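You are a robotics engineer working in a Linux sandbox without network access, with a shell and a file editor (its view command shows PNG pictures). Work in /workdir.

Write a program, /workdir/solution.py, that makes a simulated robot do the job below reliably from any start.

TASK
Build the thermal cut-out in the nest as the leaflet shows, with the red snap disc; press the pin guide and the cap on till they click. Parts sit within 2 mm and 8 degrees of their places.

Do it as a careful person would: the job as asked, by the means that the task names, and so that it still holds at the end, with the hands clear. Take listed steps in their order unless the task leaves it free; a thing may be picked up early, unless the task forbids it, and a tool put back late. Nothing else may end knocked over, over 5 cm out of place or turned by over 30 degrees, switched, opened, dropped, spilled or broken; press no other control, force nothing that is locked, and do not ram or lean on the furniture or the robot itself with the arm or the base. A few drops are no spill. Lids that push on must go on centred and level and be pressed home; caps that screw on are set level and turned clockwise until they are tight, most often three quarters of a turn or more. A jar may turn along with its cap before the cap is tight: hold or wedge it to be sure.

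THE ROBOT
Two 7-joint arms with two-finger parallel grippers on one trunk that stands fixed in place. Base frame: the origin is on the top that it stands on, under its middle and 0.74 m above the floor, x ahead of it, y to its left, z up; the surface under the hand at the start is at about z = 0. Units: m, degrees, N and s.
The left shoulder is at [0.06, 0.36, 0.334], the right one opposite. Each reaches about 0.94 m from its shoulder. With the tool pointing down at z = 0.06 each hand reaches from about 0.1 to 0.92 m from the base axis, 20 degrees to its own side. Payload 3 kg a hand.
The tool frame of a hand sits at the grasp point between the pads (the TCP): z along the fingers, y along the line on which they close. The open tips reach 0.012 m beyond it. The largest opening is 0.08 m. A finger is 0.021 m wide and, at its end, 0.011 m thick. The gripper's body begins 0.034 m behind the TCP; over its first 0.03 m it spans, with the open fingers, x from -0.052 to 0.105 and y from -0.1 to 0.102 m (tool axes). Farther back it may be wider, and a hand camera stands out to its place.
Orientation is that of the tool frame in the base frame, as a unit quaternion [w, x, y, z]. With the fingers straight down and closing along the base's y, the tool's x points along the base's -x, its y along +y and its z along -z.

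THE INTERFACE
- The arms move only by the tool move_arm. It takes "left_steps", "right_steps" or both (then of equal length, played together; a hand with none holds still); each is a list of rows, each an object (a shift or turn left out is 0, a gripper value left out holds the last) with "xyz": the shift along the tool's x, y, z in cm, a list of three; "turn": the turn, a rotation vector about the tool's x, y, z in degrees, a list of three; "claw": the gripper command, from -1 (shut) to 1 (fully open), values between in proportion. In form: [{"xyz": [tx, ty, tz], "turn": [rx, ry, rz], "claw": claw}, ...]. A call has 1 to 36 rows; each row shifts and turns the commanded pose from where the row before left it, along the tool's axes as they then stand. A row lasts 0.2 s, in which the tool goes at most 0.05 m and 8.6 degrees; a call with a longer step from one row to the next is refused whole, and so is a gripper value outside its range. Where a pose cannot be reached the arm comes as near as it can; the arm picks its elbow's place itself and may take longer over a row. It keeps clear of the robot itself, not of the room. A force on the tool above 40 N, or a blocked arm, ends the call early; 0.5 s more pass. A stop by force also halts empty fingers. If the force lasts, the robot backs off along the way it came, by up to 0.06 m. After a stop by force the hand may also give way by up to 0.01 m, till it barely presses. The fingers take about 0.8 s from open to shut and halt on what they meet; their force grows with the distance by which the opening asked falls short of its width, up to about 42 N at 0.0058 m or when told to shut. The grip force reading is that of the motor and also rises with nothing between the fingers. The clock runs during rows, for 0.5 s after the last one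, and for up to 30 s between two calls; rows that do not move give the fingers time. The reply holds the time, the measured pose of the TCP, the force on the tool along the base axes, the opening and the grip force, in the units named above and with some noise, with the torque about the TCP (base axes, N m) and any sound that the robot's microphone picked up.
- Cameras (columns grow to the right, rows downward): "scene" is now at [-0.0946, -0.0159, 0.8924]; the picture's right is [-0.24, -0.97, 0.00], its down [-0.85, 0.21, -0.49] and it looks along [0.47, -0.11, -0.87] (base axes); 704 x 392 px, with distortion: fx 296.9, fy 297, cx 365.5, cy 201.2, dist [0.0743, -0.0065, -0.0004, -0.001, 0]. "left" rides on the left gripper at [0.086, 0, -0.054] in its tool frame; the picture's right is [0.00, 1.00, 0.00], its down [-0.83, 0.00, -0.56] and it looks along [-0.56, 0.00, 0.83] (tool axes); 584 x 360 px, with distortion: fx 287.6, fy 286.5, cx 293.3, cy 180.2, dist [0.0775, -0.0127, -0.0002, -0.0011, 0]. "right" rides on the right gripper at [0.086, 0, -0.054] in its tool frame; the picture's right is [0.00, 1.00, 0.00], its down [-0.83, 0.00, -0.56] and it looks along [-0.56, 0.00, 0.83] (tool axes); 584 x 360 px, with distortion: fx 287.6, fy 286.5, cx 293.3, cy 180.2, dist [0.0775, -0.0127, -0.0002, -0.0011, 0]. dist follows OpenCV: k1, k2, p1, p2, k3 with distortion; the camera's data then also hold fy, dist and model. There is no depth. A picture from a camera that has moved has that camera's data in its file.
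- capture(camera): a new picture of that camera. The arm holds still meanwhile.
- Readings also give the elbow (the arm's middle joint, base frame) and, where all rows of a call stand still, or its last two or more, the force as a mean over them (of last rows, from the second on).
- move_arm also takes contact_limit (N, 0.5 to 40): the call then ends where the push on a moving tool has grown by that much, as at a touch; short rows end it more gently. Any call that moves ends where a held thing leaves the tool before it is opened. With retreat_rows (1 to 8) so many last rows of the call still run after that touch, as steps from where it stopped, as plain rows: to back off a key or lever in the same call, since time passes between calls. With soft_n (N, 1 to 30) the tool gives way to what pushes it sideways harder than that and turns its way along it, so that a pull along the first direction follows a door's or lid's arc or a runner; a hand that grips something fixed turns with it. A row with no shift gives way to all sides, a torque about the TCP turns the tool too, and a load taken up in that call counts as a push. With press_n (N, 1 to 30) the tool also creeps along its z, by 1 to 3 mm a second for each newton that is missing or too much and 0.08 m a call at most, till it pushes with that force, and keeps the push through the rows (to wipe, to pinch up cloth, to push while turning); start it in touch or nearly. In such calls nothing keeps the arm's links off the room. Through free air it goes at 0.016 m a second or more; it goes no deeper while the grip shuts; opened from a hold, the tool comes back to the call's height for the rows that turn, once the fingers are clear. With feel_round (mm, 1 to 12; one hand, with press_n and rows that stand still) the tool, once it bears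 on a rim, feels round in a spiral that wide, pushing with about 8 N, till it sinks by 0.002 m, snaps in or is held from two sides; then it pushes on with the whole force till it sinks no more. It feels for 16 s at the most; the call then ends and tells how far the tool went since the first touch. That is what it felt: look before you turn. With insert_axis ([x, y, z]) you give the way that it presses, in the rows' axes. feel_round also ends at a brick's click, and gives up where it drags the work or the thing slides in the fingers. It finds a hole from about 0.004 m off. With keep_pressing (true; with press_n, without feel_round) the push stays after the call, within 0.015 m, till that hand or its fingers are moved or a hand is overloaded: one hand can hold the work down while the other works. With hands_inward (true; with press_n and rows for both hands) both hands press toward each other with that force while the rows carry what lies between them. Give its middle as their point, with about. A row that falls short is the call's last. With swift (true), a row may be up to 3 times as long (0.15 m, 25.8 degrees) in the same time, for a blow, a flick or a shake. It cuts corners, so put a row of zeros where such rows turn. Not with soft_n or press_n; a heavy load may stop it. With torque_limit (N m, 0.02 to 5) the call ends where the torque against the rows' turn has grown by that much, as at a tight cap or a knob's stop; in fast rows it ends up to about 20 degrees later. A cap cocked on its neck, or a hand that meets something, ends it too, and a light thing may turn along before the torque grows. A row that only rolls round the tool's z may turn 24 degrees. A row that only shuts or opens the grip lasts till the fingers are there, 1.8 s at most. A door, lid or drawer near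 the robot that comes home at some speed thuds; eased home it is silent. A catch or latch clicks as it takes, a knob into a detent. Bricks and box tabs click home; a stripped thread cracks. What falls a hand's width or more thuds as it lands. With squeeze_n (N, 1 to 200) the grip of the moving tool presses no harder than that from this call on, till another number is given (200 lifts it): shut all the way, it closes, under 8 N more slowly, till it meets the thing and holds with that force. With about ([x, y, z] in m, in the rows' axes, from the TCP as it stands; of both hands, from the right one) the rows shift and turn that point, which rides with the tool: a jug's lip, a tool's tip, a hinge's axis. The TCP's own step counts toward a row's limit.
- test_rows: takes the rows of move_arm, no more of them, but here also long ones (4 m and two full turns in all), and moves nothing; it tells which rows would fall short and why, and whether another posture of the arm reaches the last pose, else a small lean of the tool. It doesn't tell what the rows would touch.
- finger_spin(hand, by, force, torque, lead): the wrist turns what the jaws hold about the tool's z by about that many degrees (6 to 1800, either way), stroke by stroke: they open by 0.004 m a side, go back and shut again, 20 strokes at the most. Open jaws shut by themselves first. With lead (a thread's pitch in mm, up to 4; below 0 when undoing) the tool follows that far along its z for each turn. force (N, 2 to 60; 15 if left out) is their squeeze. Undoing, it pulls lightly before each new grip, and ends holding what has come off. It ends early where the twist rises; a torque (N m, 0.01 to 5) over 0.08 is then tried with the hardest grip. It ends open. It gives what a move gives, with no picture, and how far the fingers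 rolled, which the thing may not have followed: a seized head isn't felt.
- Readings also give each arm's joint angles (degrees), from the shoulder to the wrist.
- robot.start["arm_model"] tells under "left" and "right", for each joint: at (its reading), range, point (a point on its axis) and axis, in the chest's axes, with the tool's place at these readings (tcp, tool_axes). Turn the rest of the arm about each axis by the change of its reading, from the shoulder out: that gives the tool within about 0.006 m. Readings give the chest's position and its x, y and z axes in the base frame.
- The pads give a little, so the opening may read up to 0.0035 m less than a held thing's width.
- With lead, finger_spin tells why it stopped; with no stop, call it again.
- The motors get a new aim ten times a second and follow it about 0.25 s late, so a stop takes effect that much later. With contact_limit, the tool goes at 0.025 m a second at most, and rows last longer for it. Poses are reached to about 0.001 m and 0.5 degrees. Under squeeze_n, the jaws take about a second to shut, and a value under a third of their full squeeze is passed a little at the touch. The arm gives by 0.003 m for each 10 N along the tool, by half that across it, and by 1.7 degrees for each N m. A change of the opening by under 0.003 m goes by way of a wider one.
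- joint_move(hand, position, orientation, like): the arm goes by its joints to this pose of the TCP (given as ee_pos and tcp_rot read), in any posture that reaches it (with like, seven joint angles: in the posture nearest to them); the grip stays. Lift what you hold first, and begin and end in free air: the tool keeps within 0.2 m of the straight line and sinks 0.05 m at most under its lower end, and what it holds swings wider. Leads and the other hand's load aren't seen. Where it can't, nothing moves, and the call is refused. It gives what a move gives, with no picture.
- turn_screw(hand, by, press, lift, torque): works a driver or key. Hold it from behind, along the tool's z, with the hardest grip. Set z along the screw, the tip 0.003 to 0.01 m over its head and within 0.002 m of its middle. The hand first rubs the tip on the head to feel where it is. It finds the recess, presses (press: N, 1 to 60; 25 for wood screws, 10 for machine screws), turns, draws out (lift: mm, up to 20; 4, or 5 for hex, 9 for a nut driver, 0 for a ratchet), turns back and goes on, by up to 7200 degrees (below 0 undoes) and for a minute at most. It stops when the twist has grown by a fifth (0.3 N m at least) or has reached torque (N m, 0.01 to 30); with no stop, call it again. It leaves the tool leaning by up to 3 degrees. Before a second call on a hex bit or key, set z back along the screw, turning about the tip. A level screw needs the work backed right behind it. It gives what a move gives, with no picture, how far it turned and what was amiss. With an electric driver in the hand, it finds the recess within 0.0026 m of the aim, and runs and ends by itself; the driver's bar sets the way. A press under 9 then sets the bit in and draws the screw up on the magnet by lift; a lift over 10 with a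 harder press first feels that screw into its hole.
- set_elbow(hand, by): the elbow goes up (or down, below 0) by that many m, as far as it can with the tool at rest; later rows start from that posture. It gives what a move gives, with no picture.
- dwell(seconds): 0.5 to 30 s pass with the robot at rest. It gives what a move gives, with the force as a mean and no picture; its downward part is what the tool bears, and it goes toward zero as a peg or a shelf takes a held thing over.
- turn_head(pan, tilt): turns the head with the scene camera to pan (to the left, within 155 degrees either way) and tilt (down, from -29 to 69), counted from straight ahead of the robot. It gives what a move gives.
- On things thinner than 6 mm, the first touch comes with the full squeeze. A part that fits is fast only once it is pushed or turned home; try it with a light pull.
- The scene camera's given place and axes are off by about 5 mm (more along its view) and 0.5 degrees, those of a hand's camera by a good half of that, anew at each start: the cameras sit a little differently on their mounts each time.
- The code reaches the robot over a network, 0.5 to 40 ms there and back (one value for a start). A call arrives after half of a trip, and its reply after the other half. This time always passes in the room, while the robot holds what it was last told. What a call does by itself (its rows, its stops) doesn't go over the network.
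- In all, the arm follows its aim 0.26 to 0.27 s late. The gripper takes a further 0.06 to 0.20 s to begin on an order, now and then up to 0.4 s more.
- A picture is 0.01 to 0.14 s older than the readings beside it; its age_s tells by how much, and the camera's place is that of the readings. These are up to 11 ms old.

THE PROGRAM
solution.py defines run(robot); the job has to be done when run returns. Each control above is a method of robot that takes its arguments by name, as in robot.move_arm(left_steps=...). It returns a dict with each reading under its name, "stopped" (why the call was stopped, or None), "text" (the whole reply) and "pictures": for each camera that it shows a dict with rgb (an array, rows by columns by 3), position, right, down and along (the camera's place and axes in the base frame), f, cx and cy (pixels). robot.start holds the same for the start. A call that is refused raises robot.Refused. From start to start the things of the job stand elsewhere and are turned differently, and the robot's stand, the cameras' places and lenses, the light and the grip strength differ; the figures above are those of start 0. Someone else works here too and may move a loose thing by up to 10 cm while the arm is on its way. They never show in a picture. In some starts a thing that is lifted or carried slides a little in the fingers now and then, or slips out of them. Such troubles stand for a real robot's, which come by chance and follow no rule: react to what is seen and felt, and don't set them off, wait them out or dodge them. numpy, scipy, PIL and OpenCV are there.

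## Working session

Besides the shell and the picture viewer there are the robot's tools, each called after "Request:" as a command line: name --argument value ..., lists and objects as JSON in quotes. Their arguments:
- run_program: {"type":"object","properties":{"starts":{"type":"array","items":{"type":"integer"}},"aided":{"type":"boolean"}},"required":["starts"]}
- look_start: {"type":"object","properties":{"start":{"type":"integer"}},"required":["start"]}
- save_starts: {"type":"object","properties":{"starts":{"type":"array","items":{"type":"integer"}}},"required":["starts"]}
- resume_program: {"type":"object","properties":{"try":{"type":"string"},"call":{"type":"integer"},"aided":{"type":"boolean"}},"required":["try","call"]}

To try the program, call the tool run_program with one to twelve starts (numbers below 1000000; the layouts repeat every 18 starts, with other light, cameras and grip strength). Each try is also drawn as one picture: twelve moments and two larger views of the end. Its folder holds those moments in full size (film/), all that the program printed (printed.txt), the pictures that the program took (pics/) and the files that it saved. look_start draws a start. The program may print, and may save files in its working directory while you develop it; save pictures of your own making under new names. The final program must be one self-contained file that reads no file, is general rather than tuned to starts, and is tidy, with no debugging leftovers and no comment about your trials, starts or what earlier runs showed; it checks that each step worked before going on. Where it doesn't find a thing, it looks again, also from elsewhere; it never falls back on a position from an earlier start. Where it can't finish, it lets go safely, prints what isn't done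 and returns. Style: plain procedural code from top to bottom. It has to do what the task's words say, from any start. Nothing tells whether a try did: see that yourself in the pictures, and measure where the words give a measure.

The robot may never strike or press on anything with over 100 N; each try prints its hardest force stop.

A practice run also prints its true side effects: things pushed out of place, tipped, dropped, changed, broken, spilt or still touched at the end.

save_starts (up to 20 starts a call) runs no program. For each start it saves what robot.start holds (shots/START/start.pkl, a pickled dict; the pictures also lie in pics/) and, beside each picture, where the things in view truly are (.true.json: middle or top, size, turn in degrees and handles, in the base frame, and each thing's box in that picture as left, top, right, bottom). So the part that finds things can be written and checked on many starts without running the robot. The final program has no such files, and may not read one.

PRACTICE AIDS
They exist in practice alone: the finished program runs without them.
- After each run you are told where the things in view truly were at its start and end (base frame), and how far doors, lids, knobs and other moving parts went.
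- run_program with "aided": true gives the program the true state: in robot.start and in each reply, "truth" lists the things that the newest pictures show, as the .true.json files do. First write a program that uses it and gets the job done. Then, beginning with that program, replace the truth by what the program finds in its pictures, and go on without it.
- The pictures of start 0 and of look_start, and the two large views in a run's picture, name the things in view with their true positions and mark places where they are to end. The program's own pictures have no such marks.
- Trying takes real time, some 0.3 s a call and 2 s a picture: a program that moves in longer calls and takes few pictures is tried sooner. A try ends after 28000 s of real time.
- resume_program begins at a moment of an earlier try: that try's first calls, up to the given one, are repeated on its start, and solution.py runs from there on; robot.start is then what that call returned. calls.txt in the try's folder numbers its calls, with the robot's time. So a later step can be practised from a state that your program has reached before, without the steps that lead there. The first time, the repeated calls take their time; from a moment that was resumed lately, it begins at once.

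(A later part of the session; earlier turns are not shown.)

```bash
cd /workdir; cat dev/p3_robot.py dev/p4_routes.py
```

```text
# ---------------------------------------------------------------- moving the arms

HANDS = ('left', 'right')
SIDE = {'left': 1, 'right': -1}
DOWN = np.diag([-1.0, 1.0, -1.0, 1.0])
TIP = 12.1

# What is known during a run: the robot, its last reply, the hands' aims and cameras, and the things on the table.
world = {}


def ask(control, **arguments):
    reply = getattr(world['robot'], control)(**arguments)
    if 'left_ee_pos' in reply:
        world['reply'] = reply
    if any(sound in str(reply.get('heard')) for sound in ('snap', 'click')):
        world['clicked'] = True
    if 'pop' in str(reply.get('heard')):
        world['popped'] = True
    note_reply(control, arguments, reply)
    return reply


def tool_pose(hand):
    w, x, y, z = world['reply'][hand + '_tcp_rot']
    pose = frame(1000 * np.array(world['reply'][hand + '_ee_pos']))
    pose[:3, :3] = Rotation.from_quat([x, y, z, w]).as_matrix()
    return pose


def opening(hand):
    return 1000 * world['reply'][hand + '_opening']


def pointing_down(position, yaw=0.0, lean=0.0):
    """A tool pose with the fingers down; a lean about the line on which they close lifts the camera's side."""
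    return frame(position, yaw) @ motion([0, 0, 0, 0, lean, 0]) @ DOWN


def easy_yaw(hand, spot):
    """The tool's yaw over a spot on the table when the wrist is in the middle of its range."""
    x, y = spot - ARM_FEET[hand]
    return np.degrees(np.arctan2(y, x)) - 45 * SIDE[hand]


def wrist_yaw(hand, pose):
    """The tool's yaw, counted in the turn that the wrist can make at this place."""
    middle = easy_yaw(hand, pose[:2, 3])
    return middle + wrap(yaw_of(pose) - middle)


def path(hand, stations, step=45.0, turn=8.0):
    """Poses along straight lines through the stations, the first one included."""
    poses = stations[:1]
    for start, end in zip(stations, stations[1:]):
        shift, spin = end[:3, 3] - start[:3, 3], wrist_yaw(hand, end) - wrist_yaw(hand, start)
        rest = difference(start, frame(yaw=-spin) @ end)[3:]
        count = int(np.ceil(max(np.linalg.norm(shift) / step, (abs(spin) + np.linalg.norm(rest)) / turn) - 1e-6))
        for share in np.arange(1, count + 1) / count:
            pose = frame(yaw=share * spin) @ start @ motion([0, 0, 0, *(share * rest)])
            pose[:3, 3] = start[:3, 3] + share * shift
            poses.append(pose)
    return poses


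def rows_along(poses):
    steps = [difference(start, end) for start, end in zip(poses, poses[1:])]
    return [{'xyz': (step[:3] / 10).tolist(), 'turn': step[3:].tolist()} for step in steps]


def rehearse(hand, stations):
    """What the robot says of a way through these stations from where the hand is; nothing moves."""
    rows = rows_along(path(hand, [world['aim'][hand]] + stations, 400.0, 120.0))
    try:
        text = ask('test_rows', **{hand + '_steps': rows or [{}]})['text']
    except world['robot'].Refused:
        return 'too long, it would fall short'
    note_test(hand, text, stations[-1])
    return text


def move(hand, stations, step=45.0, **options):
    """Moves a hand through the stations; tells whether it got there without a stop."""
    poses = path(hand, [world['aim'][hand]] + stations, step)
    for first in range(0, len(poses) - 1, 36):
        part = poses[first:first + 37]
        reply = ask('move_arm', **{hand + '_steps': rows_along(part)}, **options)
        miss = difference(tool_pose(hand), part[-1])
        if reply['stopped'] or np.linalg.norm(miss[:3]) > 12 or np.linalg.norm(miss[3:]) > 4:
            world['aim'][hand] = tool_pose(hand)
            return False
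        world['aim'][hand] = part[-1]
    return True


def settle(hand, target, tolerance=0.35):
    """Brings the tool's measured pose onto a target close by. A hop frees the joints, which stick in tiny moves."""
    move(hand, [target], 10.0)
    for attempt in range(6):
        miss = difference(tool_pose(hand), target)
        if (np.abs(miss) <= tolerance * np.array([1, 1, 2, 1.5, 1.5, 1.5])).all():
            break
        world['aim'][hand] = target @ invert(motion((0.6 if attempt else 1.0) * miss))
        move(hand, [shifted(target, (0, 0, 3)), target], 10.0)
    note('   settled', attempt, difference(tool_pose(hand), target))


def raise_by(hand, height, step=20.0):
    return move(hand, [shifted(world['aim'][hand], (0, 0, height))], step)


def set_fingers(hand, width, squeeze=200):
    ask('move_arm', **{hand + '_steps': [{'claw': float(np.clip(width / 40 - 1, -1, 1))}, {}, {}]}, squeeze_n=squeeze)


def finger_boxes(width):
    """The tapering fingers at this opening, as the low and high corners of boxes in the tool's frame."""
    boxes = [[(-10.5, width / 2, TIP - back), (10.5, width / 2 + 12.5 + 0.46 * back, TIP - front)]
             for front, back in itertools.pairwise((0, 4, 9, 14, 20, 30, 46))]
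    return np.sort(np.vstack([boxes, np.multiply(boxes, (1, -1, 1))]), axis=1)


def look(hand, blockers=()):
    """A picture from a hand at rest."""
    ask('dwell', seconds=0.5)
    view = make_view(ask('capture', camera=hand)['pictures'][hand], tool_pose(hand) @ world['mount'][hand])
    view.update(hand=hand, tool=tool_pose(hand), fingers=finger_boxes(opening(hand)), blockers=list(blockers),
                table=world['table'].get(hand))
    note_view(view)
    return view


# ---------------------------------------------------------------- keeping clear of things

# The gripper's body, the box on its back, the camera and the wrist, as corners of boxes in the tool's frame.
HAND_BOXES = np.array([[(-28, -103, -110), (28, 103, -34)], [(-53, -20, -85), (-28, 20, -40)],
                       [(28, -20, -100), (106, 20, -56)], [(66, -20, -56), (86, 20, -41)],
                       [(86, -20, -56), (96, 20, -48)], [(-55, -55, -260), (55, 55, -110)]], float)

# The room that the fingers and what they hold need on a journey.
LOAD_BOX = np.array([[(-36, -45, -34), (36, 45, 22)]], float)

# Points on the axes of the arms' feet and of the mast, with the distance that a hand keeps from them.
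POSTS = [(np.array([(*foot, z) for foot in ARM_FEET.values() for z in range(0, 91, 15)]), 98),
         (np.array([(0, 0, z) for z in range(0, 400, 15)], float), 32)]


def obstacles(left_out=None):
    """Points on all that stands on the table."""
    clouds = [apply(thing['pose'], EDGES[thing['kind']][::2, :3])
              for thing in world['loose'] + world['built'] if thing is not left_out]
    if world['built']:
        clouds.append(apply(world['built'][0]['pose'], [(x, y, 4) for x in (-72, -63, 63, 72) for y in range(-12, 13, 4)]))
    if world['leaflet'] is not None:
        face = [((LEAFLET_LEAN - 0.02) * z - 4, y, z) for z in np.linspace(0, LEAFLET_HEIGHT, 34)
                for y in np.linspace(-LEAFLET_WIDTH / 2 - 16, LEAFLET_WIDTH / 2 + 16, 46)]
        clouds.append(apply(world['leaflet'], face))
    clouds += [np.c_[world['clutter'], np.full(len(world['clutter']), z)] for z in (5, 30, 55, 80)]
    return np.vstack(clouds)


def distance_to(boxes, tool, points, reach):
    """How near any of the points comes to boxes that ride with the tool, or the reach if none comes nearer."""
    local, boxes = apply(invert(tool), points), np.array(boxes)
    local = local[((local > boxes.min((0, 1)) - reach) & (local < boxes.max((0, 1)) + reach)).all(1)]
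    return np.linalg.norm(local - local.clip(boxes[:, :1], boxes[:, 1:]), axis=2).min(initial=reach)


def lowest_point(boxes, tool):
    return tool[2, 3] + (boxes * tool[2, :3]).min(1).sum(1).min()


def near_wall(tool):
    """Whether the hand reaches farther than the back of the leaflet, where the wall may be."""
    farthest = tool[0, 3] + (HAND_BOXES * tool[0, :3]).max(1).sum(1).max()
    return world['leaflet'] is not None and farthest > world['leaflet'][0, 3] + LEAFLET_DEPTH


def clearance(tool, fingers, points):
    """How near a hand with these fingers comes to any of the points; 0 if it meets the table, the wall or the robot."""
    if (lowest_point(HAND_BOXES, tool) < 4 or near_wall(tool)
            or any(distance_to(HAND_BOXES, tool, axis, radius) < radius for axis, radius in POSTS)):
        return 0.0
    return min(distance_to(boxes, tool, points, 30.0) for boxes in (fingers, HAND_BOXES))


def at_height(pose, z):
    return shifted(pose, (0, 0, z - pose[2, 3]))


def routes(hand, start, end, left_out=None):
    """Lists of stations that lead up, across and down to the end with the hand clear of everything."""
    points = obstacles(left_out)
    top = max([24.0] + [apply(thing['pose'], EDGES[thing['kind']][:, :3])[:, 2].max() for thing in world['built']])
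    aside = np.array([np.clip(min(start[0, 3], end[0, 3]), 250, 300), (start[1, 3] + end[1, 3]) / 2])
    for height in (top + 34, 170, 330):
        up, over = (at_height(pose, max(height, pose[2, 3])) for pose in (start, end))
        ways = [[up, over]]
        for place in (aside, start[:2, 3], end[:2, 3]):
            via = [*place, max(up[2, 3], over[2, 3])]
            ways.append([up, shifted(up, via - up[:3, 3]), shifted(over, via - over[:3, 3]), over])
        for way in ways:
            if all(clearance(pose, LOAD_BOX, points) > 9 for pose in path(hand, way, 25.0, 12.0)):
                yield way + [end]


def find_route(hand, end, left_out=None, before=()):
    """The stations of a clear route that the arm can follow, beginning with those given; None if there is none."""
    for way in routes(hand, before[-1] if before else world['aim'][hand], end, left_out):
        verdict = rehearse(hand, [*before, *way])
        if 'fall short' not in verdict:
            return [*before, *way]
        if 'no clear posture' in verdict:
            break
    return None


def travel(hand, end, left_out=None):
    """Takes a hand to a pose by a clear route; tells whether it got there."""
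    way = find_route(hand, end, left_out)
    return way is not None and move(hand, way)


def twisted(hand, limit=60):
    """Whether the arm has wandered from its upright posture, its elbow swung out by more than the limit."""
    joints = world['reply'][hand + '_joint angles']
    return abs(joints[2]) > limit or abs(joints[0]) > 115


def unfold(hand):
    """Frees an arm that finds no route: the hand rises, and leaves its shoulder where it is folded up close to it."""
    outward = world['aim'][hand][:2, 3] - ARM_FEET[hand]
    radius = np.linalg.norm(outward)
    shift = outward / radius * np.clip(370 - radius, 0, 100)
    note('unfold', hand, pp(world['aim'][hand]), shift)
    move(hand, [shifted(world['aim'][hand], (*shift, max(150 - world['aim'][hand][2, 3], 20)))], 5.0, contact_limit=10)
    raise_by(hand, max(360 - world['aim'][hand][2, 3], 0))


def take_posture(hand, place, joints):
    """Brings the hand to a place, pointing down, with the arm's joints near these angles."""
    note('joint move', hand, world['reply'][hand + '_joint angles'])
    try:
        ask('joint_move', hand=hand, position=(place[:3, 3] / 1000).tolist(), orientation=[0, 0, 1, 0], like=joints)
    except world['robot'].Refused as refusal:
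        print(f'The {hand} arm could not be set upright: {refusal}')
    world['aim'][hand] = tool_pose(hand)
    note('   now', world['reply'][hand + '_joint angles'])


def untwist(hand):
    """Turns a twisted shoulder back from a place where the upper arm stands plumb, so that the hand hardly swings."""
    if travel(hand, pointing_down((370, -90 * SIDE[hand], 340))):
        note('untwist', hand, world['reply'][hand + '_joint angles'])
        ask('set_elbow', hand=hand, by=0.3)
        take_posture(hand, pointing_down((320, -10 * SIDE[hand], 400)), [55, -20, 0, 130, 0, 70, 55])


def park(hand, busy=(0, 0)):
    """Takes a hand up and out of the way, farther out if it would hang over a busy spot, and sets its arm upright."""
    place = pointing_down((360, 420 * SIDE[hand], 360))
    if np.linalg.norm(place[:2, 3] - busy) < 140:
        place = shifted(place, (20, 200 * SIDE[hand], 0))
    if apart(world['aim'][hand], place) > 30 and not travel(hand, place):
        unfold(hand)
        travel(hand, place)
    if twisted(hand):
        untwist(hand)
        travel(hand, place)
    if twisted(hand, 20) or apart(world['aim'][hand], place) > 30:
        take_posture(hand, place, [-20, -40, 0, 150, 0, 68, -20])


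def make_room_for(hand, spot=(0, 0)):
    park(HANDS[1 - HANDS.index(hand)], spot)


def come_near(hand, spot):
    """Gets the arms ready for one hand to go to a spot. The way round the mast begins low down in front of it."""
    make_room_for(hand, spot)
    if spot[0] < 130 and spot[1] * SIDE[hand] < 0:
        front = np.array([240, -100 * SIDE[hand]])
        travel(hand, pointing_down((*front, 130), easy_yaw(hand, front)))


# ---------------------------------------------------------------- surveying the table

# Tool places, yaws and leans from which the left hand surveys the table; the right one takes their mirror images.
# The later rounds are for things that the first doesn't show.
SURVEY_ROUNDS = [[((395, 170, 295), 0, 25), ((231, 160, 287), 0, 34)],
                 [((400, 330, 310), 0, 34), ((400, 20, 300), 0, 34), ((260, 120, 295), -70, 10)],
                 [((300, 60, 300), -120, 5), ((350, 300, 300), -20, 34), ((415, 200, 305), 0, 30)]]


def survey_pictures(hand, spots):
    """A hand's pictures of its half of the table, and of the other half if it has the only working camera."""
    make_room_for(hand)
    set_fingers(hand, 0)
    views = []
    for side in (SIDE[hand],) if len(world['sighted']) > 1 else (SIDE[hand], -SIDE[hand]):
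        for (x, y, z), yaw, lean in spots:
            if travel(hand, pointing_down((x, y * side, z), yaw * side, lean)):
                views.append(look(hand))
    if views and hand not in world['table']:
        world['table'][hand] = table_tint(views)
        for view in views:
            view['table'] = world['table'][hand]
    return views


def overlap(thing, other):
    """Whether the middle of one thing lies within the outline of another."""
    return any((np.abs(apply(invert(a['pose']), b['pose'][:3, 3])[:2]) < EDGES[a['kind']][:, :2].max(0) + 6).all()
               for a, b in ((thing, other), (other, thing)))


def choose_things(candidates, wanted):
    """The most credible candidates for the wanted kinds; those near the nest are preferred."""
    def merit(thing):
        far = world['built'] and apart(thing['pose'], world['built'][0]['pose']) > 340
        doubted = any(kind == thing['kind'] and apart(pose, thing['pose']) < 12 for kind, pose in world['mistaken'])
        return thing['credit'] * (0.6 if far else 1.0) * (0.6 if doubted else 1.0)

    chosen = []
    for thing in sorted(candidates, key=merit, reverse=True):
        count = sum(other['kind'] == thing['kind'] for other in chosen)
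        if count < wanted.count(thing['kind']) and merit(thing) > 0.3:
            if not any(overlap(thing, other) for other in chosen + world['built'][:1]):
                chosen.append(thing)
    return chosen


def survey(wanted):
    """Looks over the table, from more and more places, till it has found things of all the wanted kinds."""
    views, sightings = [], []
    for spots in SURVEY_ROUNDS:
        new = [view for hand in world['sighted'] for view in survey_pictures(hand, spots)]
        views += new
        leaflet = find_leaflet(views)
        world['leaflet'] = world['leaflet'] if leaflet is None else leaflet
        sightings += [found for view in new for found in find_parts(view, set(wanted), world['leaflet'])]
        things = choose_things(merge_sightings(sightings, views, world['leaflet']), wanted)
        note('survey', [(t['kind'], pp(t['pose'])[[0, 1, 3]].round().tolist(), round(t['credit'], 2)) for t in things])
        if sum(thing['kind'] != 'spare disc' for thing in things) == len(wanted) - wanted.count('spare disc'):
            break
    if world['built']:
        world['clutter'] = find_clutter(views, world['leaflet'], things + world['built'])
    return things


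def fit_camera(views, given, nest, depth):
    """Fits a camera's pose on its hand and the nest's pose to pictures of the empty nest.
    The fit begins with the camera this much farther along its view than given."""
    free = np.eye(6)[[0, 1, 5]]
    sigmas, total = np.array([3, 3, 7, 0.4, 0.4, 0.4, 30, 30, 30.0]), depth * np.eye(9)[2]
    for view in views:
        view['camera'] = view['tool'] @ given @ motion(total[:6])
    fits = [locate(view, 'nest', nest, 16, 4)[0] for view in views]
    for reach, width in ((3, 5), (3, 0.75), (3, 0.75), (2, 0.5), (2, 0.5)):
        matches = [match_edges(view, 'nest', pose, reach) for view, pose in zip(views, fits)]

        def residuals(step):
            mount, pose = given @ motion((total + step)[:6]), nest @ motion((total + step)[6:] @ free)
            return np.concatenate([((project(view, apply(pose, points), view['tool'] @ mount) - targets) * normals).sum(1)
                                   for view, (points, targets, normals, _, _) in zip(views, matches)])

        total = total + robust_step(residuals, np.concatenate([m[3] for m in matches]) / 3, sigmas, total, width)
        fits = [nest @ motion(total[6:] @ free)] * len(views)
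        for view in views:
            view['camera'] = view['tool'] @ given @ motion(total[:6])
    return given @ motion(total[:6]), fits[0], min(edge_score(view, 'nest', fits[0]) for view in views)


def look_round(hand, spot, offsets):
    """Pictures of a spot on the table from four sides, with the tool at these offsets from it."""
    come_near(hand, spot)
    set_fingers(hand, 80)
    outward = spot - ARM_FEET[hand]
    views = []
    for turn, offset in zip((-120, -40, 40, 120), offsets):
        yaw = easy_yaw(hand, spot) + turn * SIDE[hand]
        place = apply(frame((*spot, 0), yaw), offset)
        for extra in (0, 40, 80):
            if travel(hand, pointing_down(place + [*(extra * outward / np.linalg.norm(outward)), extra], yaw)):
                views.append(look(hand))
                break
    return views


def calibrate(hand, nest):
    """Looks at the nest from several sides to learn how the hand's camera really sits; tells whether that worked."""
    for offsets, enough in (([(10, 30, 110), (-20, -60, 180), (10, 20, 80), (-30, 50, 140)], 0.42),
                            ([(-20, -30, 150), (10, 25, 100), (-10, 50, 170), (10, -20, 90)], 0.35)):
        views = look_round(hand, nest['pose'][:2, 3], offsets)
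        if len(views) > 1:
            fits = [fit_camera(views, world['mount'][hand], nest['pose'], depth) for depth in range(-18, 19, 6)]
            mount, pose, score = max(fits, key=lambda fit: fit[2])
            note('calibrated', hand, len(views), difference(np.eye(4), mount), pp(pose), score)
            if score > enough:
                world['mount'][hand], nest['pose'] = mount, pose
                return True
    return False
```

```bash
cd /workdir; sed -n 1,330p dev/p5_task.py
```

```text
# ---------------------------------------------------------------- planning a grip

ORDER = ['body', 'terminal', 'terminal', 'bridge', 'guide', 'disc', 'cap']
FLAT_SIDED = ('body', 'terminal', 'guide')
SNAPS_ON = ('guide', 'cap')
SPARE_OPENING = 8

# For each part: the fingertips' place on it, and the turns and widths at which it can be gripped.
GRIPS = {
    'body': ((0, 0, 8), [(0, 40), (180, 40), (90, 46), (270, 46)]),
    'terminal': ((13.5, 0, 2), [(0, 12), (180, 12)]),
    'bridge': ((0, 0, 7), [(turn, 8) for turn in range(0, 360, 15)]),
    'guide': ((0, 0, 3.5), [(0, 40), (180, 40), (90, 46), (270, 46)]),
    'disc': ((0, 0, 5), [(turn, 30) for turn in range(0, 360, 15)]),
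    'cap': ((0, 0, 3), [(turn, 41) for turn in range(0, 360, 15)]),
}

# Leans of the hand for getting at a part that is hemmed in, and how far off its middle the fingertips go.
SIDE_GRIPS = [(0, 0), (0, 12), (20, 0), (20, 4), (35, 0), (35, 6), (45, 0), (45, 7), (-12, 0), (-22, -4), (-22, 0),
              (-22, 5), (-26, 7), (-30, -5), (-30, 0), (-30, 3), (-30, 5), (-33, 1.5), (-33, 3), (-33, 4.5)]

# For each part: the part that carries it, its seat on that one, and three heights over the seat: where it meets
# its guides, where it may be let go, and where the hand aims. The cap is kept off its catch till it is pressed.
SEATS = {
    'body': ('nest', (0, 0, 16), 5, 1.5, -2), 'terminal': ('body', (21.5, 0, 6), 12, 3.0, -2),
    'bridge': ('body', (0, 0, 12), 6, 0.8, -2), 'guide': ('body', (0, 0, 18), 5, 3.0, -2),
    'disc': ('guide', (0, 0, 8), 4.5, 1.5, -2), 'cap': ('guide', (0, 0, 8), 8.5, 5.2, 2.6),
}


def height_of(kind):
    return EDGES[kind][:, 2].max()


def lies_flat(pose):
    """Whether a part in this pose stands upright on the table."""
    return pose[2, 2] > np.cos(np.radians(9)) and pose[2, 3] < 3


def carrier_of(kind):
    return next(thing for thing in world['built'] if thing['kind'] == SEATS[kind][0])


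def free_seats(kind):
    """The poses, on the part that carries it, which a part may take."""
    seats = [frame(yaw=turn) @ frame(SEATS[kind][1]) for turn in range(0, 360, 180 if PERIOD[kind] else 30)]
    taken = [thing['pose'] for thing in world['built'] if thing['kind'] == kind]
    return [seat for seat in seats if all(apart(carrier_of(kind)['pose'] @ seat, pose) > 10 for pose in taken)]


def strain(hand, tool):
    """A cost that grows as a pose nears the limits of the arm's reach or of its wrist, or one that has failed."""
    radius, roll = np.linalg.norm(tool[:2, 3] - ARM_FEET[hand]), abs(wrist_yaw(hand, tool) - easy_yaw(hand, tool[:2, 3]))
    failures = sum(other == hand and np.abs(difference(pose, tool)).max() < 10 for other, pose in world['failed'])
    return max(375 - radius, 0) / 20 + max(radius - 600, 0) / 60 + roll / 150 + max(roll - 140, 0) / 5 + failures


def room_to_grip(tool, width, points):
    return min(clearance(tool, finger_boxes(width + extra), points) for extra in (0, SPARE_OPENING))


def grip_options(thing, pose):
    """Ways to take a loose part from this pose straight to a seat, the best first."""
    kind, points, options = thing['kind'], obstacles(thing), []
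    tips, turns = GRIPS[kind]
    for turn, width in turns:
        grip = pointing_down(np.add(tips, (0, 0, TIP)), turn)
        room = room_to_grip(pose @ grip, width, points)
        for seat in free_seats(kind) if room > 1.5 else []:
            placed = carrier_of(kind)['pose'] @ seat @ grip
            for hand in world['sighted'] if clearance(placed, finger_boxes(width + 5), points) > 0.4 else []:
                cost = 12 / room + strain(hand, pose @ grip) + strain(hand, placed) + (turn % 180 > 0) * bool(PERIOD[kind])
                options.append({'hand': hand, 'grip': grip, 'down': grip, 'width': width, 'seat': seat, 'cost': cost})
    return sorted(options, key=lambda option: option['cost'])


def standing_grip(kind, grip):
    """The tool's pose, over a place on the table, in which it stands a part up that it holds with this grip, and
    the tilt that the part keeps because the hand can lean no further. One that is upside down is first set on its
    side, or else moved as it is. None if none of this can be done."""
    axis = np.cross(grip[:3, 2], (0, 0, -1))
    for tilt in (0, 10, 20, 30) + (90, 100, 180) * bool(grip[2, 2] > 0.5):
        back = motion([0, 0, 0, *(tilt * axis / (np.linalg.norm(axis) + 1e-9))])
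        low = min(apply(back, EDGES[kind][:, :3])[:, 2].min(), lowest_point(finger_boxes(20), back @ grip) - 0.5)
        tool = shifted(back @ grip, (0, 0, -low))
        if lowest_point(HAND_BOXES, tool) > 4:
            return tool, tilt
    return None


def grasp_across(kind, cloud, level, lean, offset):
    """Tool pose and width for a grip on a part's cloud of points, with the fingertips at the height of a level frame
    and closing along its y axis. None if the pads would not reach down to the widest part of what is between them,
    or not well over the middle of a round part, which would be squeezed out."""
    tips = level @ pointing_down((-offset, 0, 10 * abs(np.sin(np.radians(lean)))), 0, lean)
    x, y, beyond = apply(invert(tips), cloud).T
    between, gripped = (np.abs(x) < 11) & (beyond < 1), (np.abs(x) < 9) & (beyond < (-2 if PERIOD[kind] else -3))
    if not gripped.any() or np.ptp(y[gripped]) < (0.8 * np.ptp(y[between]) if PERIOD[kind] else np.ptp(y) - 0.1):
        return None
    across = y[apply(invert(level), cloud)[:, 2] > -1]
    return tips @ frame((0, (across.min() + across.max()) / 2, -TIP)), np.ptp(across)


def side_grips(thing, turns):
    """Ways to get hold of a loose part just to move it, with one of these turns and leaning if need be; the best first."""
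    kind, pose, points, options = thing['kind'], thing['pose'], obstacles(thing), []
    cloud = apply(pose, EDGES[kind][:, :3])
    middle, bottom = (cloud.min(0) + cloud.max(0))[:2] / 2, cloud[:, 2].min()
    for turn, (lean, offset) in itertools.product(turns, SIDE_GRIPS):
        for lift in np.arange(1.5, 30, 3) if offset < 10 or kind in FLAT_SIDED else []:
            grasp = grasp_across(kind, cloud, frame((*middle, bottom + lift), heading_of(pose) + turn), lean, offset)
            standing = grasp and standing_grip(kind, invert(pose) @ grasp[0])
            room = room_to_grip(*grasp, points) if standing and grasp[1] < 70 else 0
            if room > 1.5:
                (tool, width), (down, tilt) = grasp, standing
                askew = 2 * (turn % 90 > 0 and kind in FLAT_SIDED) + 6 * abs(pose[:3, 2] @ tool[:3, 1])
                cost = 12 / room + abs(lean) / 15 + abs(offset) / 5 + askew + width / 40 + lift / 6 + tilt / 10
                options += [{'hand': hand, 'grip': invert(pose) @ tool, 'down': down, 'width': width,
                             'cost': cost + strain(hand, tool) + 100 * (hand not in world['sighted'])} for hand in HANDS]
            if room > 4:
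                break
    return sorted(options, key=lambda option: option['cost'])


def free_places(thing):
    """Poses on the open table from which a part can be taken to its seat, each with the cost of that."""
    points, nest = obstacles(thing)[:, :2], world['built'][0]['pose']
    spots = [np.array([x, nest[1, 3] + y]) for x in range(160, 381, 20) for y in range(-220, 221, 20)]
    spots.sort(key=lambda spot: np.linalg.norm(spot - thing['pose'][:2, 3]) / 30 + max(abs(spot[1]) - 150, 0) / 4
               + max(240 - spot[0], 0) / 8 - min(np.linalg.norm(points - spot, axis=1).min(), 60))
    chosen = []
    for spot in spots[:60]:
        if len(chosen) < 4 and all(np.linalg.norm(spot - other) > 70 for other in chosen):
            chosen.append(spot)
    places = [frame((*spot, 0), heading_of(thing['pose']) + turn) for spot in chosen
              for turn in ((0, 50, -50, 100, -100) if PERIOD[thing['kind']] else (0,))]
    return [(place, options[0]['cost']) for place in places if (options := grip_options(thing, place))]


def places_for(hand, grip, places, points):
    """Those of the free places where a hand with this grip has room to put the part, the best first."""
    ranked = sorted(places, key=lambda entry: entry[1] + strain(hand, entry[0] @ grip))
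    return [place for place, _ in ranked if clearance(place @ grip, finger_boxes(60), points) > 6]


def reachable(thing, options, count):
    """Of each hand's best options those that its arm can get to, with the route there."""
    for hand in dict.fromkeys(option['hand'] for option in options):
        come_near(hand, thing['pose'][:2, 3])
        for option in [option for option in options if option['hand'] == hand][:count]:
            there = find_route(hand, thing['pose'] @ option['grip'], thing)
            if there:
                yield option, there


def plan_grip(thing):
    """The best way to take a loose part to a seat that an arm can really follow; None if there is none."""
    for option, there in reachable(thing, grip_options(thing, thing['pose']), 16):
        if find_route(option['hand'], carrier_of(thing['kind'])['pose'] @ option['seat'] @ option['grip'], thing, there):
            note('plan', thing['kind'], option['hand'], pp(there[-1]), 'cost', option['cost'])
            return option
    return None


def plan_move_aside(thing):
    """A way to take a part from where it is hemmed in to the open table; None if there is none."""
    places = free_places(thing)
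    for turns in (range(0, 360, 15), [turn for turn in range(0, 360, 5) if turn % 15]):
        for option, there in reachable(thing, side_grips(thing, turns), 30):
            for place in places_for(option['hand'], option['down'], places, obstacles(thing))[:4]:
                if find_route(option['hand'], place @ option['down'], thing, there):
                    note('plan aside', thing['kind'], option['hand'], pp(there[-1]), 'to', pp(place), 'cost', option['cost'])
                    return dict(option, place=place)
    return None


# ---------------------------------------------------------------- picking a part up

def blockers(things):
    return [(SHAPES[thing['kind']], thing['pose']) for thing in things]


def without(things, thing):
    return [other for other in things if other is not thing]


def nearest_turn(kind, pose, former):
    """Of the poses in which a part looks the same, the one turned most like the former."""
    turn = wrap(yaw_of(pose) - yaw_of(former))
    return pose @ frame(yaw=(wrap(turn, PERIOD[kind]) if PERIOD[kind] else 0) - turn)


def mislay(hand, thing):
    """Forgets how a part lies and notes where to search for it."""
    world['loose'] = without(world['loose'], thing)
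    world['mislaid'][thing['kind']] = hand, [thing['pose'][:2, 3]]


def update_loose(view, thing):
    """Renews the places of a part and its neighbours from a picture; tells whether the part was seen."""
    missing = []
    for other in world['loose']:
        shown = in_picture(view, project(view, other['pose'][:3, 3]), 30)
        if other is thing or shown and lies_flat(other['pose']) and apart(other['pose'], thing['pose']) < 120:
            pose, score = locate(view, other['kind'], other['pose'], 6, 180 if other['kind'] == 'terminal' else 14)
            note('   seen', other['kind'], pp(pose), 'moved', apart(pose, other['pose']), 'score', score, credibility(view, other['kind'], pose, score))
            if credibility(view, other['kind'], pose, score) > 0.4:
                other['pose'] = pose
            else:
                missing.append(other)
    for other in list(missing):
        kind = other['kind']
        sightings = [{'kind': kind, 'pose': pose, 'credit': score}
                     for _, pose, score in find_parts(view, [kind], world['leaflet'], other['pose'], 130)]
        sightings = [sighting for sighting in sightings if sighting['credit'] > 0.4
                     and not any(overlap(sighting, known) for known in without(world['loose'], other))]
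        for sighting in choose_things(sightings, [kind]):
            note('   found again', kind, pp(sighting['pose']), sighting['credit'])
            other['pose'] = nearest_turn(kind, sighting['pose'], other['pose'])
            missing = without(missing, other)
    return all(other is not thing for other in missing)


def look_for(hand, thing, yaw):
    """Looks at a loose part from above, and from higher up if it is not there; tells whether it was seen."""
    for z, lean in ((130, 0), (290, 20)):
        spots = (apply(frame(thing['pose'][:3, 3], yaw), (-back, 0, z)) for back in (0, 50, 100))
        if any(travel(hand, pointing_down(spot, yaw, lean * share)) for spot, share in zip(spots, (1, 0.5, 0))):
            if update_loose(look(hand), thing):
                return True
    world['mistaken'].append((thing['kind'], thing['pose']))
    mislay(hand, thing)
    return False


def pose_in_hand(kind, tool, pose):
    """Where a part that stood at this pose sits in the tool's frame once the pads have centred and squared it."""
    held = invert(tool) @ pose
    if kind in FLAT_SIDED:
        held[:3, :3] = frame(yaw=-wrap(np.degrees(np.arctan2(held[1, 0], held[0, 0])), 90))[:3, :3] @ held[:3, :3]
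    held[1, 3] = 0
    return held


def can_check(hand, pose):
    """Whether one picture from this hand tells the place of a part that lies thus."""
    return hand in world['sighted'] and lies_flat(pose)


def hover(thing, option):
    """Brings the open fingers just over a loose part, whose place is checked on the way where that can be done.
    Gives their height over the grip, or None if the grip has to be planned anew."""
    hand, kind, grip, planned = option['hand'], thing['kind'], option['grip'], thing['pose']
    set_fingers(hand, option['width'] + SPARE_OPENING)
    if can_check(hand, planned) and not look_for(hand, thing, yaw_of(planned @ grip)):
        return None
    change, tool = difference(planned, thing['pose']), thing['pose'] @ grip
    if np.linalg.norm(change[:2]) > 6 or abs(change[5]) > 8:
        return None
    height = apply(planned, EDGES[kind][:, :3])[:, 2].max() + 7 - lowest_point(finger_boxes(0), tool)
    if not (travel(hand, shifted(tool, (0, 0, height + 20)), thing)
            and move(hand, [shifted(tool, (0, 0, height))], 5.0, contact_limit=4)):
        return None
    if can_check(hand, planned):
        pose, score = locate(look(hand, blockers(world['built'])), kind, thing['pose'], 3, 5)
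        note('hover', kind, pp(pose), difference(thing['pose'], pose), score)
        if score < 0.35:
            return None
        thing['pose'] = pose
    settle(hand, shifted(thing['pose'] @ grip, (0, 0, height)), 0.6)
    return height


def pick_up(thing, option):
    """Grips a loose part; tells whether the hand holds it."""
    height = hover(thing, option)
    if height is None:
        return False
    hand, kind, pose = option['hand'], thing['kind'], thing['pose']
    if move(hand, [shifted(world['aim'][hand], (0, 0, 3 - height))], 3.0, contact_limit=3):
        world['aim'][hand] = tool_pose(hand)
        if move(hand, [pose @ option['grip']], 1.5, contact_limit=3):
            settle(hand, pose @ option['grip'], 0.45)
    if tool_pose(hand)[2, 3] < (pose @ option['grip'])[2, 3] + 1.5:
        set_fingers(hand, 0)
        note('gripped', kind, 'opening', opening(hand), difference(pose @ option['grip'], tool_pose(hand)))
        if -4 < opening(hand) - option['width'] < 2 or 'place' in option and opening(hand) > 3:
            world['loose'] = without(world['loose'], thing)
            world['holding'] = dict(option, kind=kind, origin=pose, held=pose_in_hand(kind, tool_pose(hand), pose))
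            if not lies_flat(pose):
                raise_by(hand, 45, 10.0)
            return True
        set_fingers(hand, option['width'] + SPARE_OPENING)
    note('not gripped', kind, difference(pose @ option['grip'], tool_pose(hand)))
    raise_by(hand, height + 10)
    if not can_check(hand, pose):
        mislay(hand, thing)
    return False


# ---------------------------------------------------------------- putting a part down

def still_held():
    """Whether anything is left between the fingers of the hand that carries a part.
    If it is gone, spots along its way are noted for the search."""
    holding = world['holding']
    if holding and opening(holding['hand']) < 3:
        note('LOST', holding['kind'], pp(holding['origin']), pp(tool_pose(holding['hand'])))
        print(f'The {holding["kind"]} has slipped from the fingers.')
        start, end = holding['origin'][:2, 3], tool_pose(holding['hand'])[:2, 3]
        count = int(np.linalg.norm(end - start) / 120) + 1
        world['mislaid'][holding['kind']] = holding['hand'], np.linspace(start, end, 2 * count + 1)[1::2]
        world['holding'] = None
    return world['holding'] is not None


def release():
    holding, world['holding'] = world['holding'], None
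    set_fingers(holding['hand'], holding['width'] + 6)
    raise_by(holding['hand'], 30, 10.0)


def set_down(place):
    """Puts the held part on the table at this place; tells whether the hand is empty then."""
    kind, hand, grip = (world['holding'][key] for key in ('kind', 'hand', 'down'))
    if travel(hand, shifted(place @ grip, (0, 0, 14))) and still_held():
        move(hand, [shifted(place @ grip, (0, 0, -3))], 1.0, contact_limit=2.5)
        note('set down', kind, difference(place @ grip, tool_pose(hand)))
```

```bash
cd /workdir; sed -n 331,620p dev/p5_task.py; cat dev/notes_dev.py
```

```text
        release()
        world['loose'].insert(0, {'kind': kind, 'pose': place})
    return not still_held()


def put_back():
    """Sets the held part down where it came from, or else on the open table."""
    holding = world['holding']
    origin = [holding['origin']] if lies_flat(holding['origin']) else []
    if any(set_down(place) for place in origin):
        return
    park(holding['hand'])
    places = free_places({'kind': holding['kind'], 'pose': holding['origin']})
    places = origin + places_for(holding['hand'], holding['down'], places, obstacles())
    if still_held() and not any(set_down(place) for place in places):
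        raise RuntimeError(f'the {holding["kind"]} cannot be put down')


# ---------------------------------------------------------------- putting a part in

def check_grip():
    """A picture of the held part if it still sits well in the fingers, else None.
    A small slide, and a turn of the bridge about its pin, are allowed for from then on."""
    holding = world['holding']
    kind, view = holding['kind'], look(holding['hand'], blockers(world['built']))
    pose = view['tool'] @ holding['held']
    if kind == 'bridge':
        pose = pose @ frame(yaw=yaw_of(invert(pose) @ locate(view, kind, pose, 1, 18)[0]))
        note('   turned', difference(view['tool'] @ holding['held'], pose)[5])
    sags = np.arange(-2, 12.1, 0.5)
    scores = [edge_score(view, kind, shifted(pose, (0, 0, -sag))) for sag in sags]
    note('held', kind, 'opening', opening(holding['hand']), 'sag', sags[np.argmax(scores)], max(scores))
    note_truth(kind, pose)
    sag = max(sags[np.argmax(scores)], 0)
    holding['held'] = invert(view['tool']) @ shifted(pose, (0, 0, -sag if sag < 2 else 0))
    return view if still_held() and sag < 2 and max(scores) > 0.28 else None


def lower_into(seat):
    """Lowers the held part onto its seat; tells whether it got there.
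    Where the part lands on a rim, it is lifted and tried at the next likeliest spot."""
    holding = world['holding']
    hand, (depth, enough, aim) = holding['hand'], SEATS[holding['kind']][2:]
    line = np.linspace(-2.4, 2.4, 25)
    offsets = np.stack(np.meshgrid(line, line, indexing='ij'), -1)
    chance = (1 + np.square(offsets / (0.75, 0.65)).sum(-1)) ** -3.0
    for attempt in range(7):
        nominal = seat @ invert(holding['held'])
        offset = offsets.reshape(-1, 2)[cv2.GaussianBlur(chance, (0, 0), 2).argmax()]
        settle(hand, shifted(nominal @ frame((*offset, 0)), (0, 0, depth + 2.5)))
        height = depth + 2.5
        for limit in (3, 4, 5, 5):
            move(hand, [at_height(world['aim'][hand], nominal[2, 3] + aim)], 1.0, contact_limit=limit)
            miss = difference(nominal, tool_pose(hand))
            sunk, height = height + miss[2], -miss[2]
            note('lowered', offset, miss, world['reply'][hand + '_wrist_force'])
            if not still_held():
                return False
            if height < max(aim, 0) + 0.6 or sunk < 0.3 or height > depth - 0.5:
                break
        on_rim = holding['kind'] == 'cap' and height > 4 and np.linalg.norm(miss[:2]) > 1.4
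        if height < enough + 0.12 * attempt and not on_rim or world['clicked']:
            return True
        chance *= 1 - 0.9 * np.exp(-(np.square(offsets - miss[:2]).sum(-1) / 0.6 ** 2) ** 2)
        move(hand, [at_height(world['aim'][hand], nominal[2, 3] + max(depth, height) + 3)], 4.0)
        if check_grip() is None:
            break
    return False


def press_home(hand, kind, seat):
    """Presses on a part with both fingertips till it clicks; tells whether it lies at the height of its seat.
    Each press is one unbroken stroke, so that the part goes past its catch and all the way down."""
    home = pointing_down(apply(seat, (0, 0, height_of(kind) + TIP)), easy_yaw(hand, seat[:2, 3]))
    set_fingers(hand, 22)
    if not travel(hand, shifted(home, (0, 0, 24))):
        return False
    settle(hand, shifted(home, (0, 0, 22)), 1.0)
    if not move(hand, [shifted(home, (0, 0, 8))], 3.0, contact_limit=3):
        return False
    for force in (15, 18, 22):
        settle(hand, shifted(home, (0, 0, 7)), 0.6)
        ask('move_arm', **{hand + '_steps': [{}] * 12}, press_n=force)
        world['aim'][hand] = tool_pose(hand)
        height = tool_pose(hand)[2, 3] - home[2, 3]
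        note('pressed', kind, hand, force, difference(home, tool_pose(hand)), world['reply'][hand + '_wrist_force'], world['clicked'])
        raise_by(hand, 20, 10.0)
        world['aim'][hand] = tool_pose(hand)
        if world['clicked'] or height > 2.5:
            break
    if world['clicked'] != (height < 2.5):
        raise RuntimeError(f'the {kind} has clicked but stands too high' if world['clicked'] else f'the {kind} does not click')
    return height < 2.5


def secure(hand, kind, seat):
    """Presses a part that lies in its seat home, if it is one that clicks on, and looks whether it sits right.
    Tells whether it does; from then on it counts as built in."""
    pressed = False
    if kind in SNAPS_ON:
        # The arm with the longer reach gives more, so its push overshoots less; a hard one springs the guide off.
        hand = max(HANDS, key=lambda hand: np.linalg.norm(seat[:2, 3] - ARM_FEET[hand]))
        make_room_for(hand)
        pressed = press_home(hand, kind, seat)
    set_fingers(hand, 80)
    for _ in range(3 if pressed or kind not in SNAPS_ON else 0):
        pose, score = locate(look(hand, blockers(world['built'])), kind, seat, 2, 6)
        miss = difference(seat, pose)
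        note('placed', kind, pp(pose), miss, score)
        seen = np.linalg.norm(miss[:2]) < 2.2 and abs(miss[5]) < 8 and score > 0.35
        if seen or pressed:
            world['built'].append({'kind': kind, 'pose': pose if seen else seat})
            return True
        raise_by(hand, 30)
    mislay(hand, {'kind': kind, 'pose': seat})
    return False


def refasten_guide():
    """Takes a guide that has sprung off its catch by its ends and pushes it down till it clicks again."""
    print('The guide has sprung off its catch.')
    grips = [(hand, carrier_of('cap')['pose'] @ pointing_down((0, 0, 4 + TIP), turn)) for hand in HANDS for turn in (90, 270)]
    for hand, grip in sorted(grips, key=lambda entry: strain(*entry)):
        world['clicked'] = world['popped'] = False
        make_room_for(hand)
        set_fingers(hand, 46 + SPARE_OPENING)
        if travel(hand, shifted(grip, (0, 0, 25))):
            settle(hand, shifted(grip, (0, 0, 14)), 0.6)
            if move(hand, [grip], 3.0, contact_limit=3):
                set_fingers(hand, 0)
                move(hand, [shifted(grip, (0, 0, -5))], 1.0, contact_limit=4)
                ask('dwell', seconds=1.0)
                set_fingers(hand, 46 + SPARE_OPENING)
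            raise_by(hand, 30, 10.0)
        note('REFASTENED', hand, world['clicked'], world['popped'])
        if world['clicked'] and not world['popped']:
            return
    raise RuntimeError('the guide has sprung off and does not click on again')


def put_in():
    """Takes the held part to its seat and leaves it there; tells whether that could be done with this grip."""
    holding = world['holding']
    hand, kind, carrier = holding['hand'], holding['kind'], carrier_of(holding['kind'])
    above = shifted(carrier['pose'] @ holding['seat'] @ invert(holding['held']), (0, 0, SEATS[kind][2] + 5))
    if not (travel(hand, shifted(above, (0, 0, 9))) and still_held()
            and move(hand, [above], 3.0, contact_limit=3) and still_held()):
        return False
    view = check_grip()
    if view is None:
        return False
    view['blockers'] = blockers(without(world['built'], carrier)) + [(SHAPES[kind], view['tool'] @ holding['held'])]
    pose, score = refine(view, carrier['kind'], carrier['pose'], (0.5, 0.5, 0, 0, 0, 0.5))
    note('carrier', difference(carrier['pose'], pose), score)
    seat = pose @ holding['seat']
    if not lower_into(seat):
        return False
    if kind == 'terminal':
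        # Drawn outward, the terminals leave the bridge room between their necks.
        move(hand, [shifted(world['aim'][hand], 1.2 * seat[:3, 0])], 0.6, contact_limit=2)
        note('drawn', difference(seat @ invert(holding['held']), tool_pose(hand)), world['reply'][hand + '_wrist_force'])
        seat = seat @ frame((0.6, 0, 0))
    release()
    return secure(hand, kind, seat)


# ---------------------------------------------------------------- the job

def still_to_do():
    return ORDER[max(len(world['built']) - 1, 0):]


def search_mislaid(kind):
    """Looks from all sides at the spots where a part may have come to lie, and adds it to the loose ones.
    Tells whether it turned out to sit in its seat."""
    hand, spots = world['mislaid'][kind]
    hand, things = hand if hand in world['sighted'] else world['sighted'][0], world['built'] + world['loose']
    for spot in spots:
        views = look_round(hand, spot, CHANCE.uniform((-15, -25, 130), (15, 25, 160), (4, 3)))
        for view in views:
            view['blockers'] = blockers(things)
        pose, score = find_fallen(views, kind, spot, things) if len(views) > 1 else (None, 0)
        note('RECOVER', kind, spot, len(views), pose is not None and pp(pose), pose is not None and pose[2, :3], score)
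        if score < 0.33:
            continue
        for seat in free_seats(kind):
            miss = np.abs(difference(carrier_of(kind)['pose'] @ seat, pose))
            if (miss < (1.5, 1.5, 2.5 if kind in SNAPS_ON else 1.2, 3, 3, 8 if PERIOD[kind] else 16)).all():
                seat = carrier_of(kind)['pose'] @ seat
                above = pointing_down(apply(seat, (0, 0, 50)), yaw_of(world['aim'][hand]))
                return travel(hand, above) and secure(hand, kind, seat)
        level = frame((*pose[:2, 3], 0), yaw_of(pose))
        world['loose'].insert(0, {'kind': kind, 'pose': level if lies_flat(pose) else pose})
        world['clutter'] = world['clutter'][np.linalg.norm(world['clutter'] - pose[:2, 3], axis=1) > 50]
        break
    return False


def plan_next(kind):
    """A loose part of this kind and a way to grip it; None if there is none.
    A part that has fallen, or has twice escaped the fingers, is first moved to the open table."""
    for hand in HANDS:
        if twisted(hand):
            park(hand)
    things = [thing for thing in world['loose'] if thing['kind'] == kind]
    flat = [thing for thing in things if lies_flat(thing['pose'])]
    awkward = [thing for thing in things if not lies_flat(thing['pose']) or thing.get('failures', 0) > 1]
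    easy = [thing for thing in flat if thing.get('failures', 0) < 2]
    for planner, candidates in ((plan_move_aside, awkward), (plan_grip, flat), (plan_move_aside, easy)):
        for thing in candidates:
            option = planner(thing)
            if option:
                return thing, option
    note('no plan', kind, len(things))
    return None


def try_to_fit(thing, option):
    """Takes a loose part to its seat, or to the place where it is to wait; tells whether it is built in."""
    hand = option['hand']
    if not pick_up(thing, option):
        thing['failures'] = thing.get('failures', 0) + 1
        world['failed'].append((hand, thing['pose'] @ option['grip']))
    elif 'place' in option:
        set_down(option['place'])
    elif put_in():
        return True
    else:
        world['failed'].append((hand, carrier_of(thing['kind'])['pose'] @ option['seat'] @ option['grip']))
    if still_held():
        put_back()
    return False


def fit_part(kind):
    """Gets one part from the table into its seat. The table is surveyed anew where there is none to take."""
    world['clicked'], surveys = False, 0
    for _ in range(20):
        missing = still_to_do().count(kind) > sum(thing['kind'] == kind for thing in world['loose'])
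        if missing and kind in world['mislaid'] and search_mislaid(kind):
            return
        plan = plan_next(kind)
        if plan and try_to_fit(*plan):
            return
        if not plan:
            if surveys == 3:
                raise RuntimeError(f'no {kind} was found within reach')
            world['loose'], surveys = survey(still_to_do() + ['spare disc']), surveys + 1
    raise RuntimeError(f'the {kind} could not be fitted')


def let_go():
    """Lowers a part that is still held onto whatever lies below it and opens the fingers."""
    if still_held():
        hand = world['holding']['hand']
        move(hand, [at_height(world['aim'][hand], TIP)], 4.0, contact_limit=3)
        release()


def run(robot):
    world.update(robot=robot, reply=robot.start, table={}, loose=[], built=[], mistaken=[], mislaid={}, failed=[],
                 holding=None, popped=False, leaflet=None, clutter=np.zeros((0, 2)))
    world['aim'] = {hand: tool_pose(hand) for hand in HANDS}
    world['mount'] = {hand: invert(tool_pose(hand)) @ camera_pose(robot.start['pictures'][hand]) for hand in HANDS}
    world['sighted'] = [hand for hand in HANDS if robot.start['pictures'][hand]['rgb'].max() > 50]
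    try:
        for hand in HANDS:
            move(hand, [at_height(world['aim'][hand], max(330, world['aim'][hand][2, 3]))])
        world['built'] = survey(['nest'])
        if not world['built']:
            raise RuntimeError('the nest was not found')
        world['sighted'] = [hand for hand in world['sighted'] if calibrate(hand, world['built'][0])]
        if not world['sighted']:
            raise RuntimeError('neither hand camera shows the nest clearly')
        for kind in ORDER:
            fit_part(kind)
            if kind in SNAPS_ON and world['popped']:
                refasten_guide()
        print('The cut-out is built.')
    except (RuntimeError, robot.Refused) as trouble:
        note('UNFINISHED', trouble)
        let_go()
        print(f'Not done: {trouble}. Still to be fitted: {", ".join(still_to_do())}.')
    for hand in HANDS:
        park(hand)
    note('end')


import pickle, time
np.set_printoptions(precision=2, suppress=True, linewidth=200)
DEV = {'calls': 0, 'views': 0, 't0': time.time()}


def note(*a):
    t = world['reply']['time_s'] if 'reply' in world else 0
    open('log.txt', 'a').write('[%d %.0fs %.0fw] ' % (DEV['calls'], t, time.time() - DEV['t0']) + ' '.join(('%.2f' % x if isinstance(x, float) else str(x)) for x in a) + '\n')


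def note_reply(control, arguments, reply):
    DEV['calls'] += 1
    DEV['last'] = reply
    open('replies.txt', 'a').write('%d %s %s\n%s\n' % (DEV['calls'], control, {k: (v if 'steps' not in k else len(v)) for k, v in arguments.items()}, reply['text']))
    if reply.get('stopped') and 'as much as was asked' not in reply['stopped']:
        note('   stopped:', reply['stopped'])
    for key in reply:
        if 'sound' in key or 'hear' in key:
            note('   sound:', key, reply[key])
    if reply.get('truth'):
        DEV['truth'] = reply['truth']


def note_view(view):
    DEV['views'] += 1
    small = {k: v for k, v in view.items() if k not in ('image', 'maps')}
    small['rgb'] = DEV['last']['pictures'][view['hand']]['rgb']
    small['truth'] = DEV['last'].get('truth')
    pickle.dump(small, open('v%03d.pkl' % DEV['calls'], 'wb'))


def pp(pose):
    return np.r_[pose[:3, 3], yaw_of(pose), np.degrees(np.arccos(np.clip(abs(pose[2, 2]), 0, 1)))].round(2)


def note_test(hand, text, end):
    if 'every row' not in text:
        note('   test', hand, pp(end), text[text.find('short: ') + 7:][:260])


NAMES = {'ceramic body': 'body', 'terminal block': 'terminal', 'contact bridge': 'bridge', 'red snap disc': 'disc', 'blue snap disc': 'spare disc', 'pin guide': 'guide', 'sensing cap': 'cap'}


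def note_truth(kind, pose):
    c = apply(pose, [(0, 0, {'body': 11.5, 'terminal': 7.25, 'bridge': 7, 'guide': 6.25, 'disc': 4, 'cap': 6}[kind])])[0]
    ts = [t for t in DEV.get('truth', []) if NAMES.get(t['name']) == kind]
    if ts:
        t = min(ts, key=lambda t: np.linalg.norm(np.array(t['centre']) * 1000 - c))
        note('   truth', kind, pose[:3, :3].T @ (np.array(t['centre']) * 1000 - c), 'tilt', t.get('tilt'), 'yaw', wrap(t['yaw'] - yaw_of(pose), PERIOD[kind] or 1))


def note_lost(hand):
    raise_by(hand, 80)
    look(hand)
    note('   truth', [(t['name'], t['centre'], t.get('tilt'), t['yaw']) for t in DEV.get('truth', []) if t['name'] in NAMES])
```

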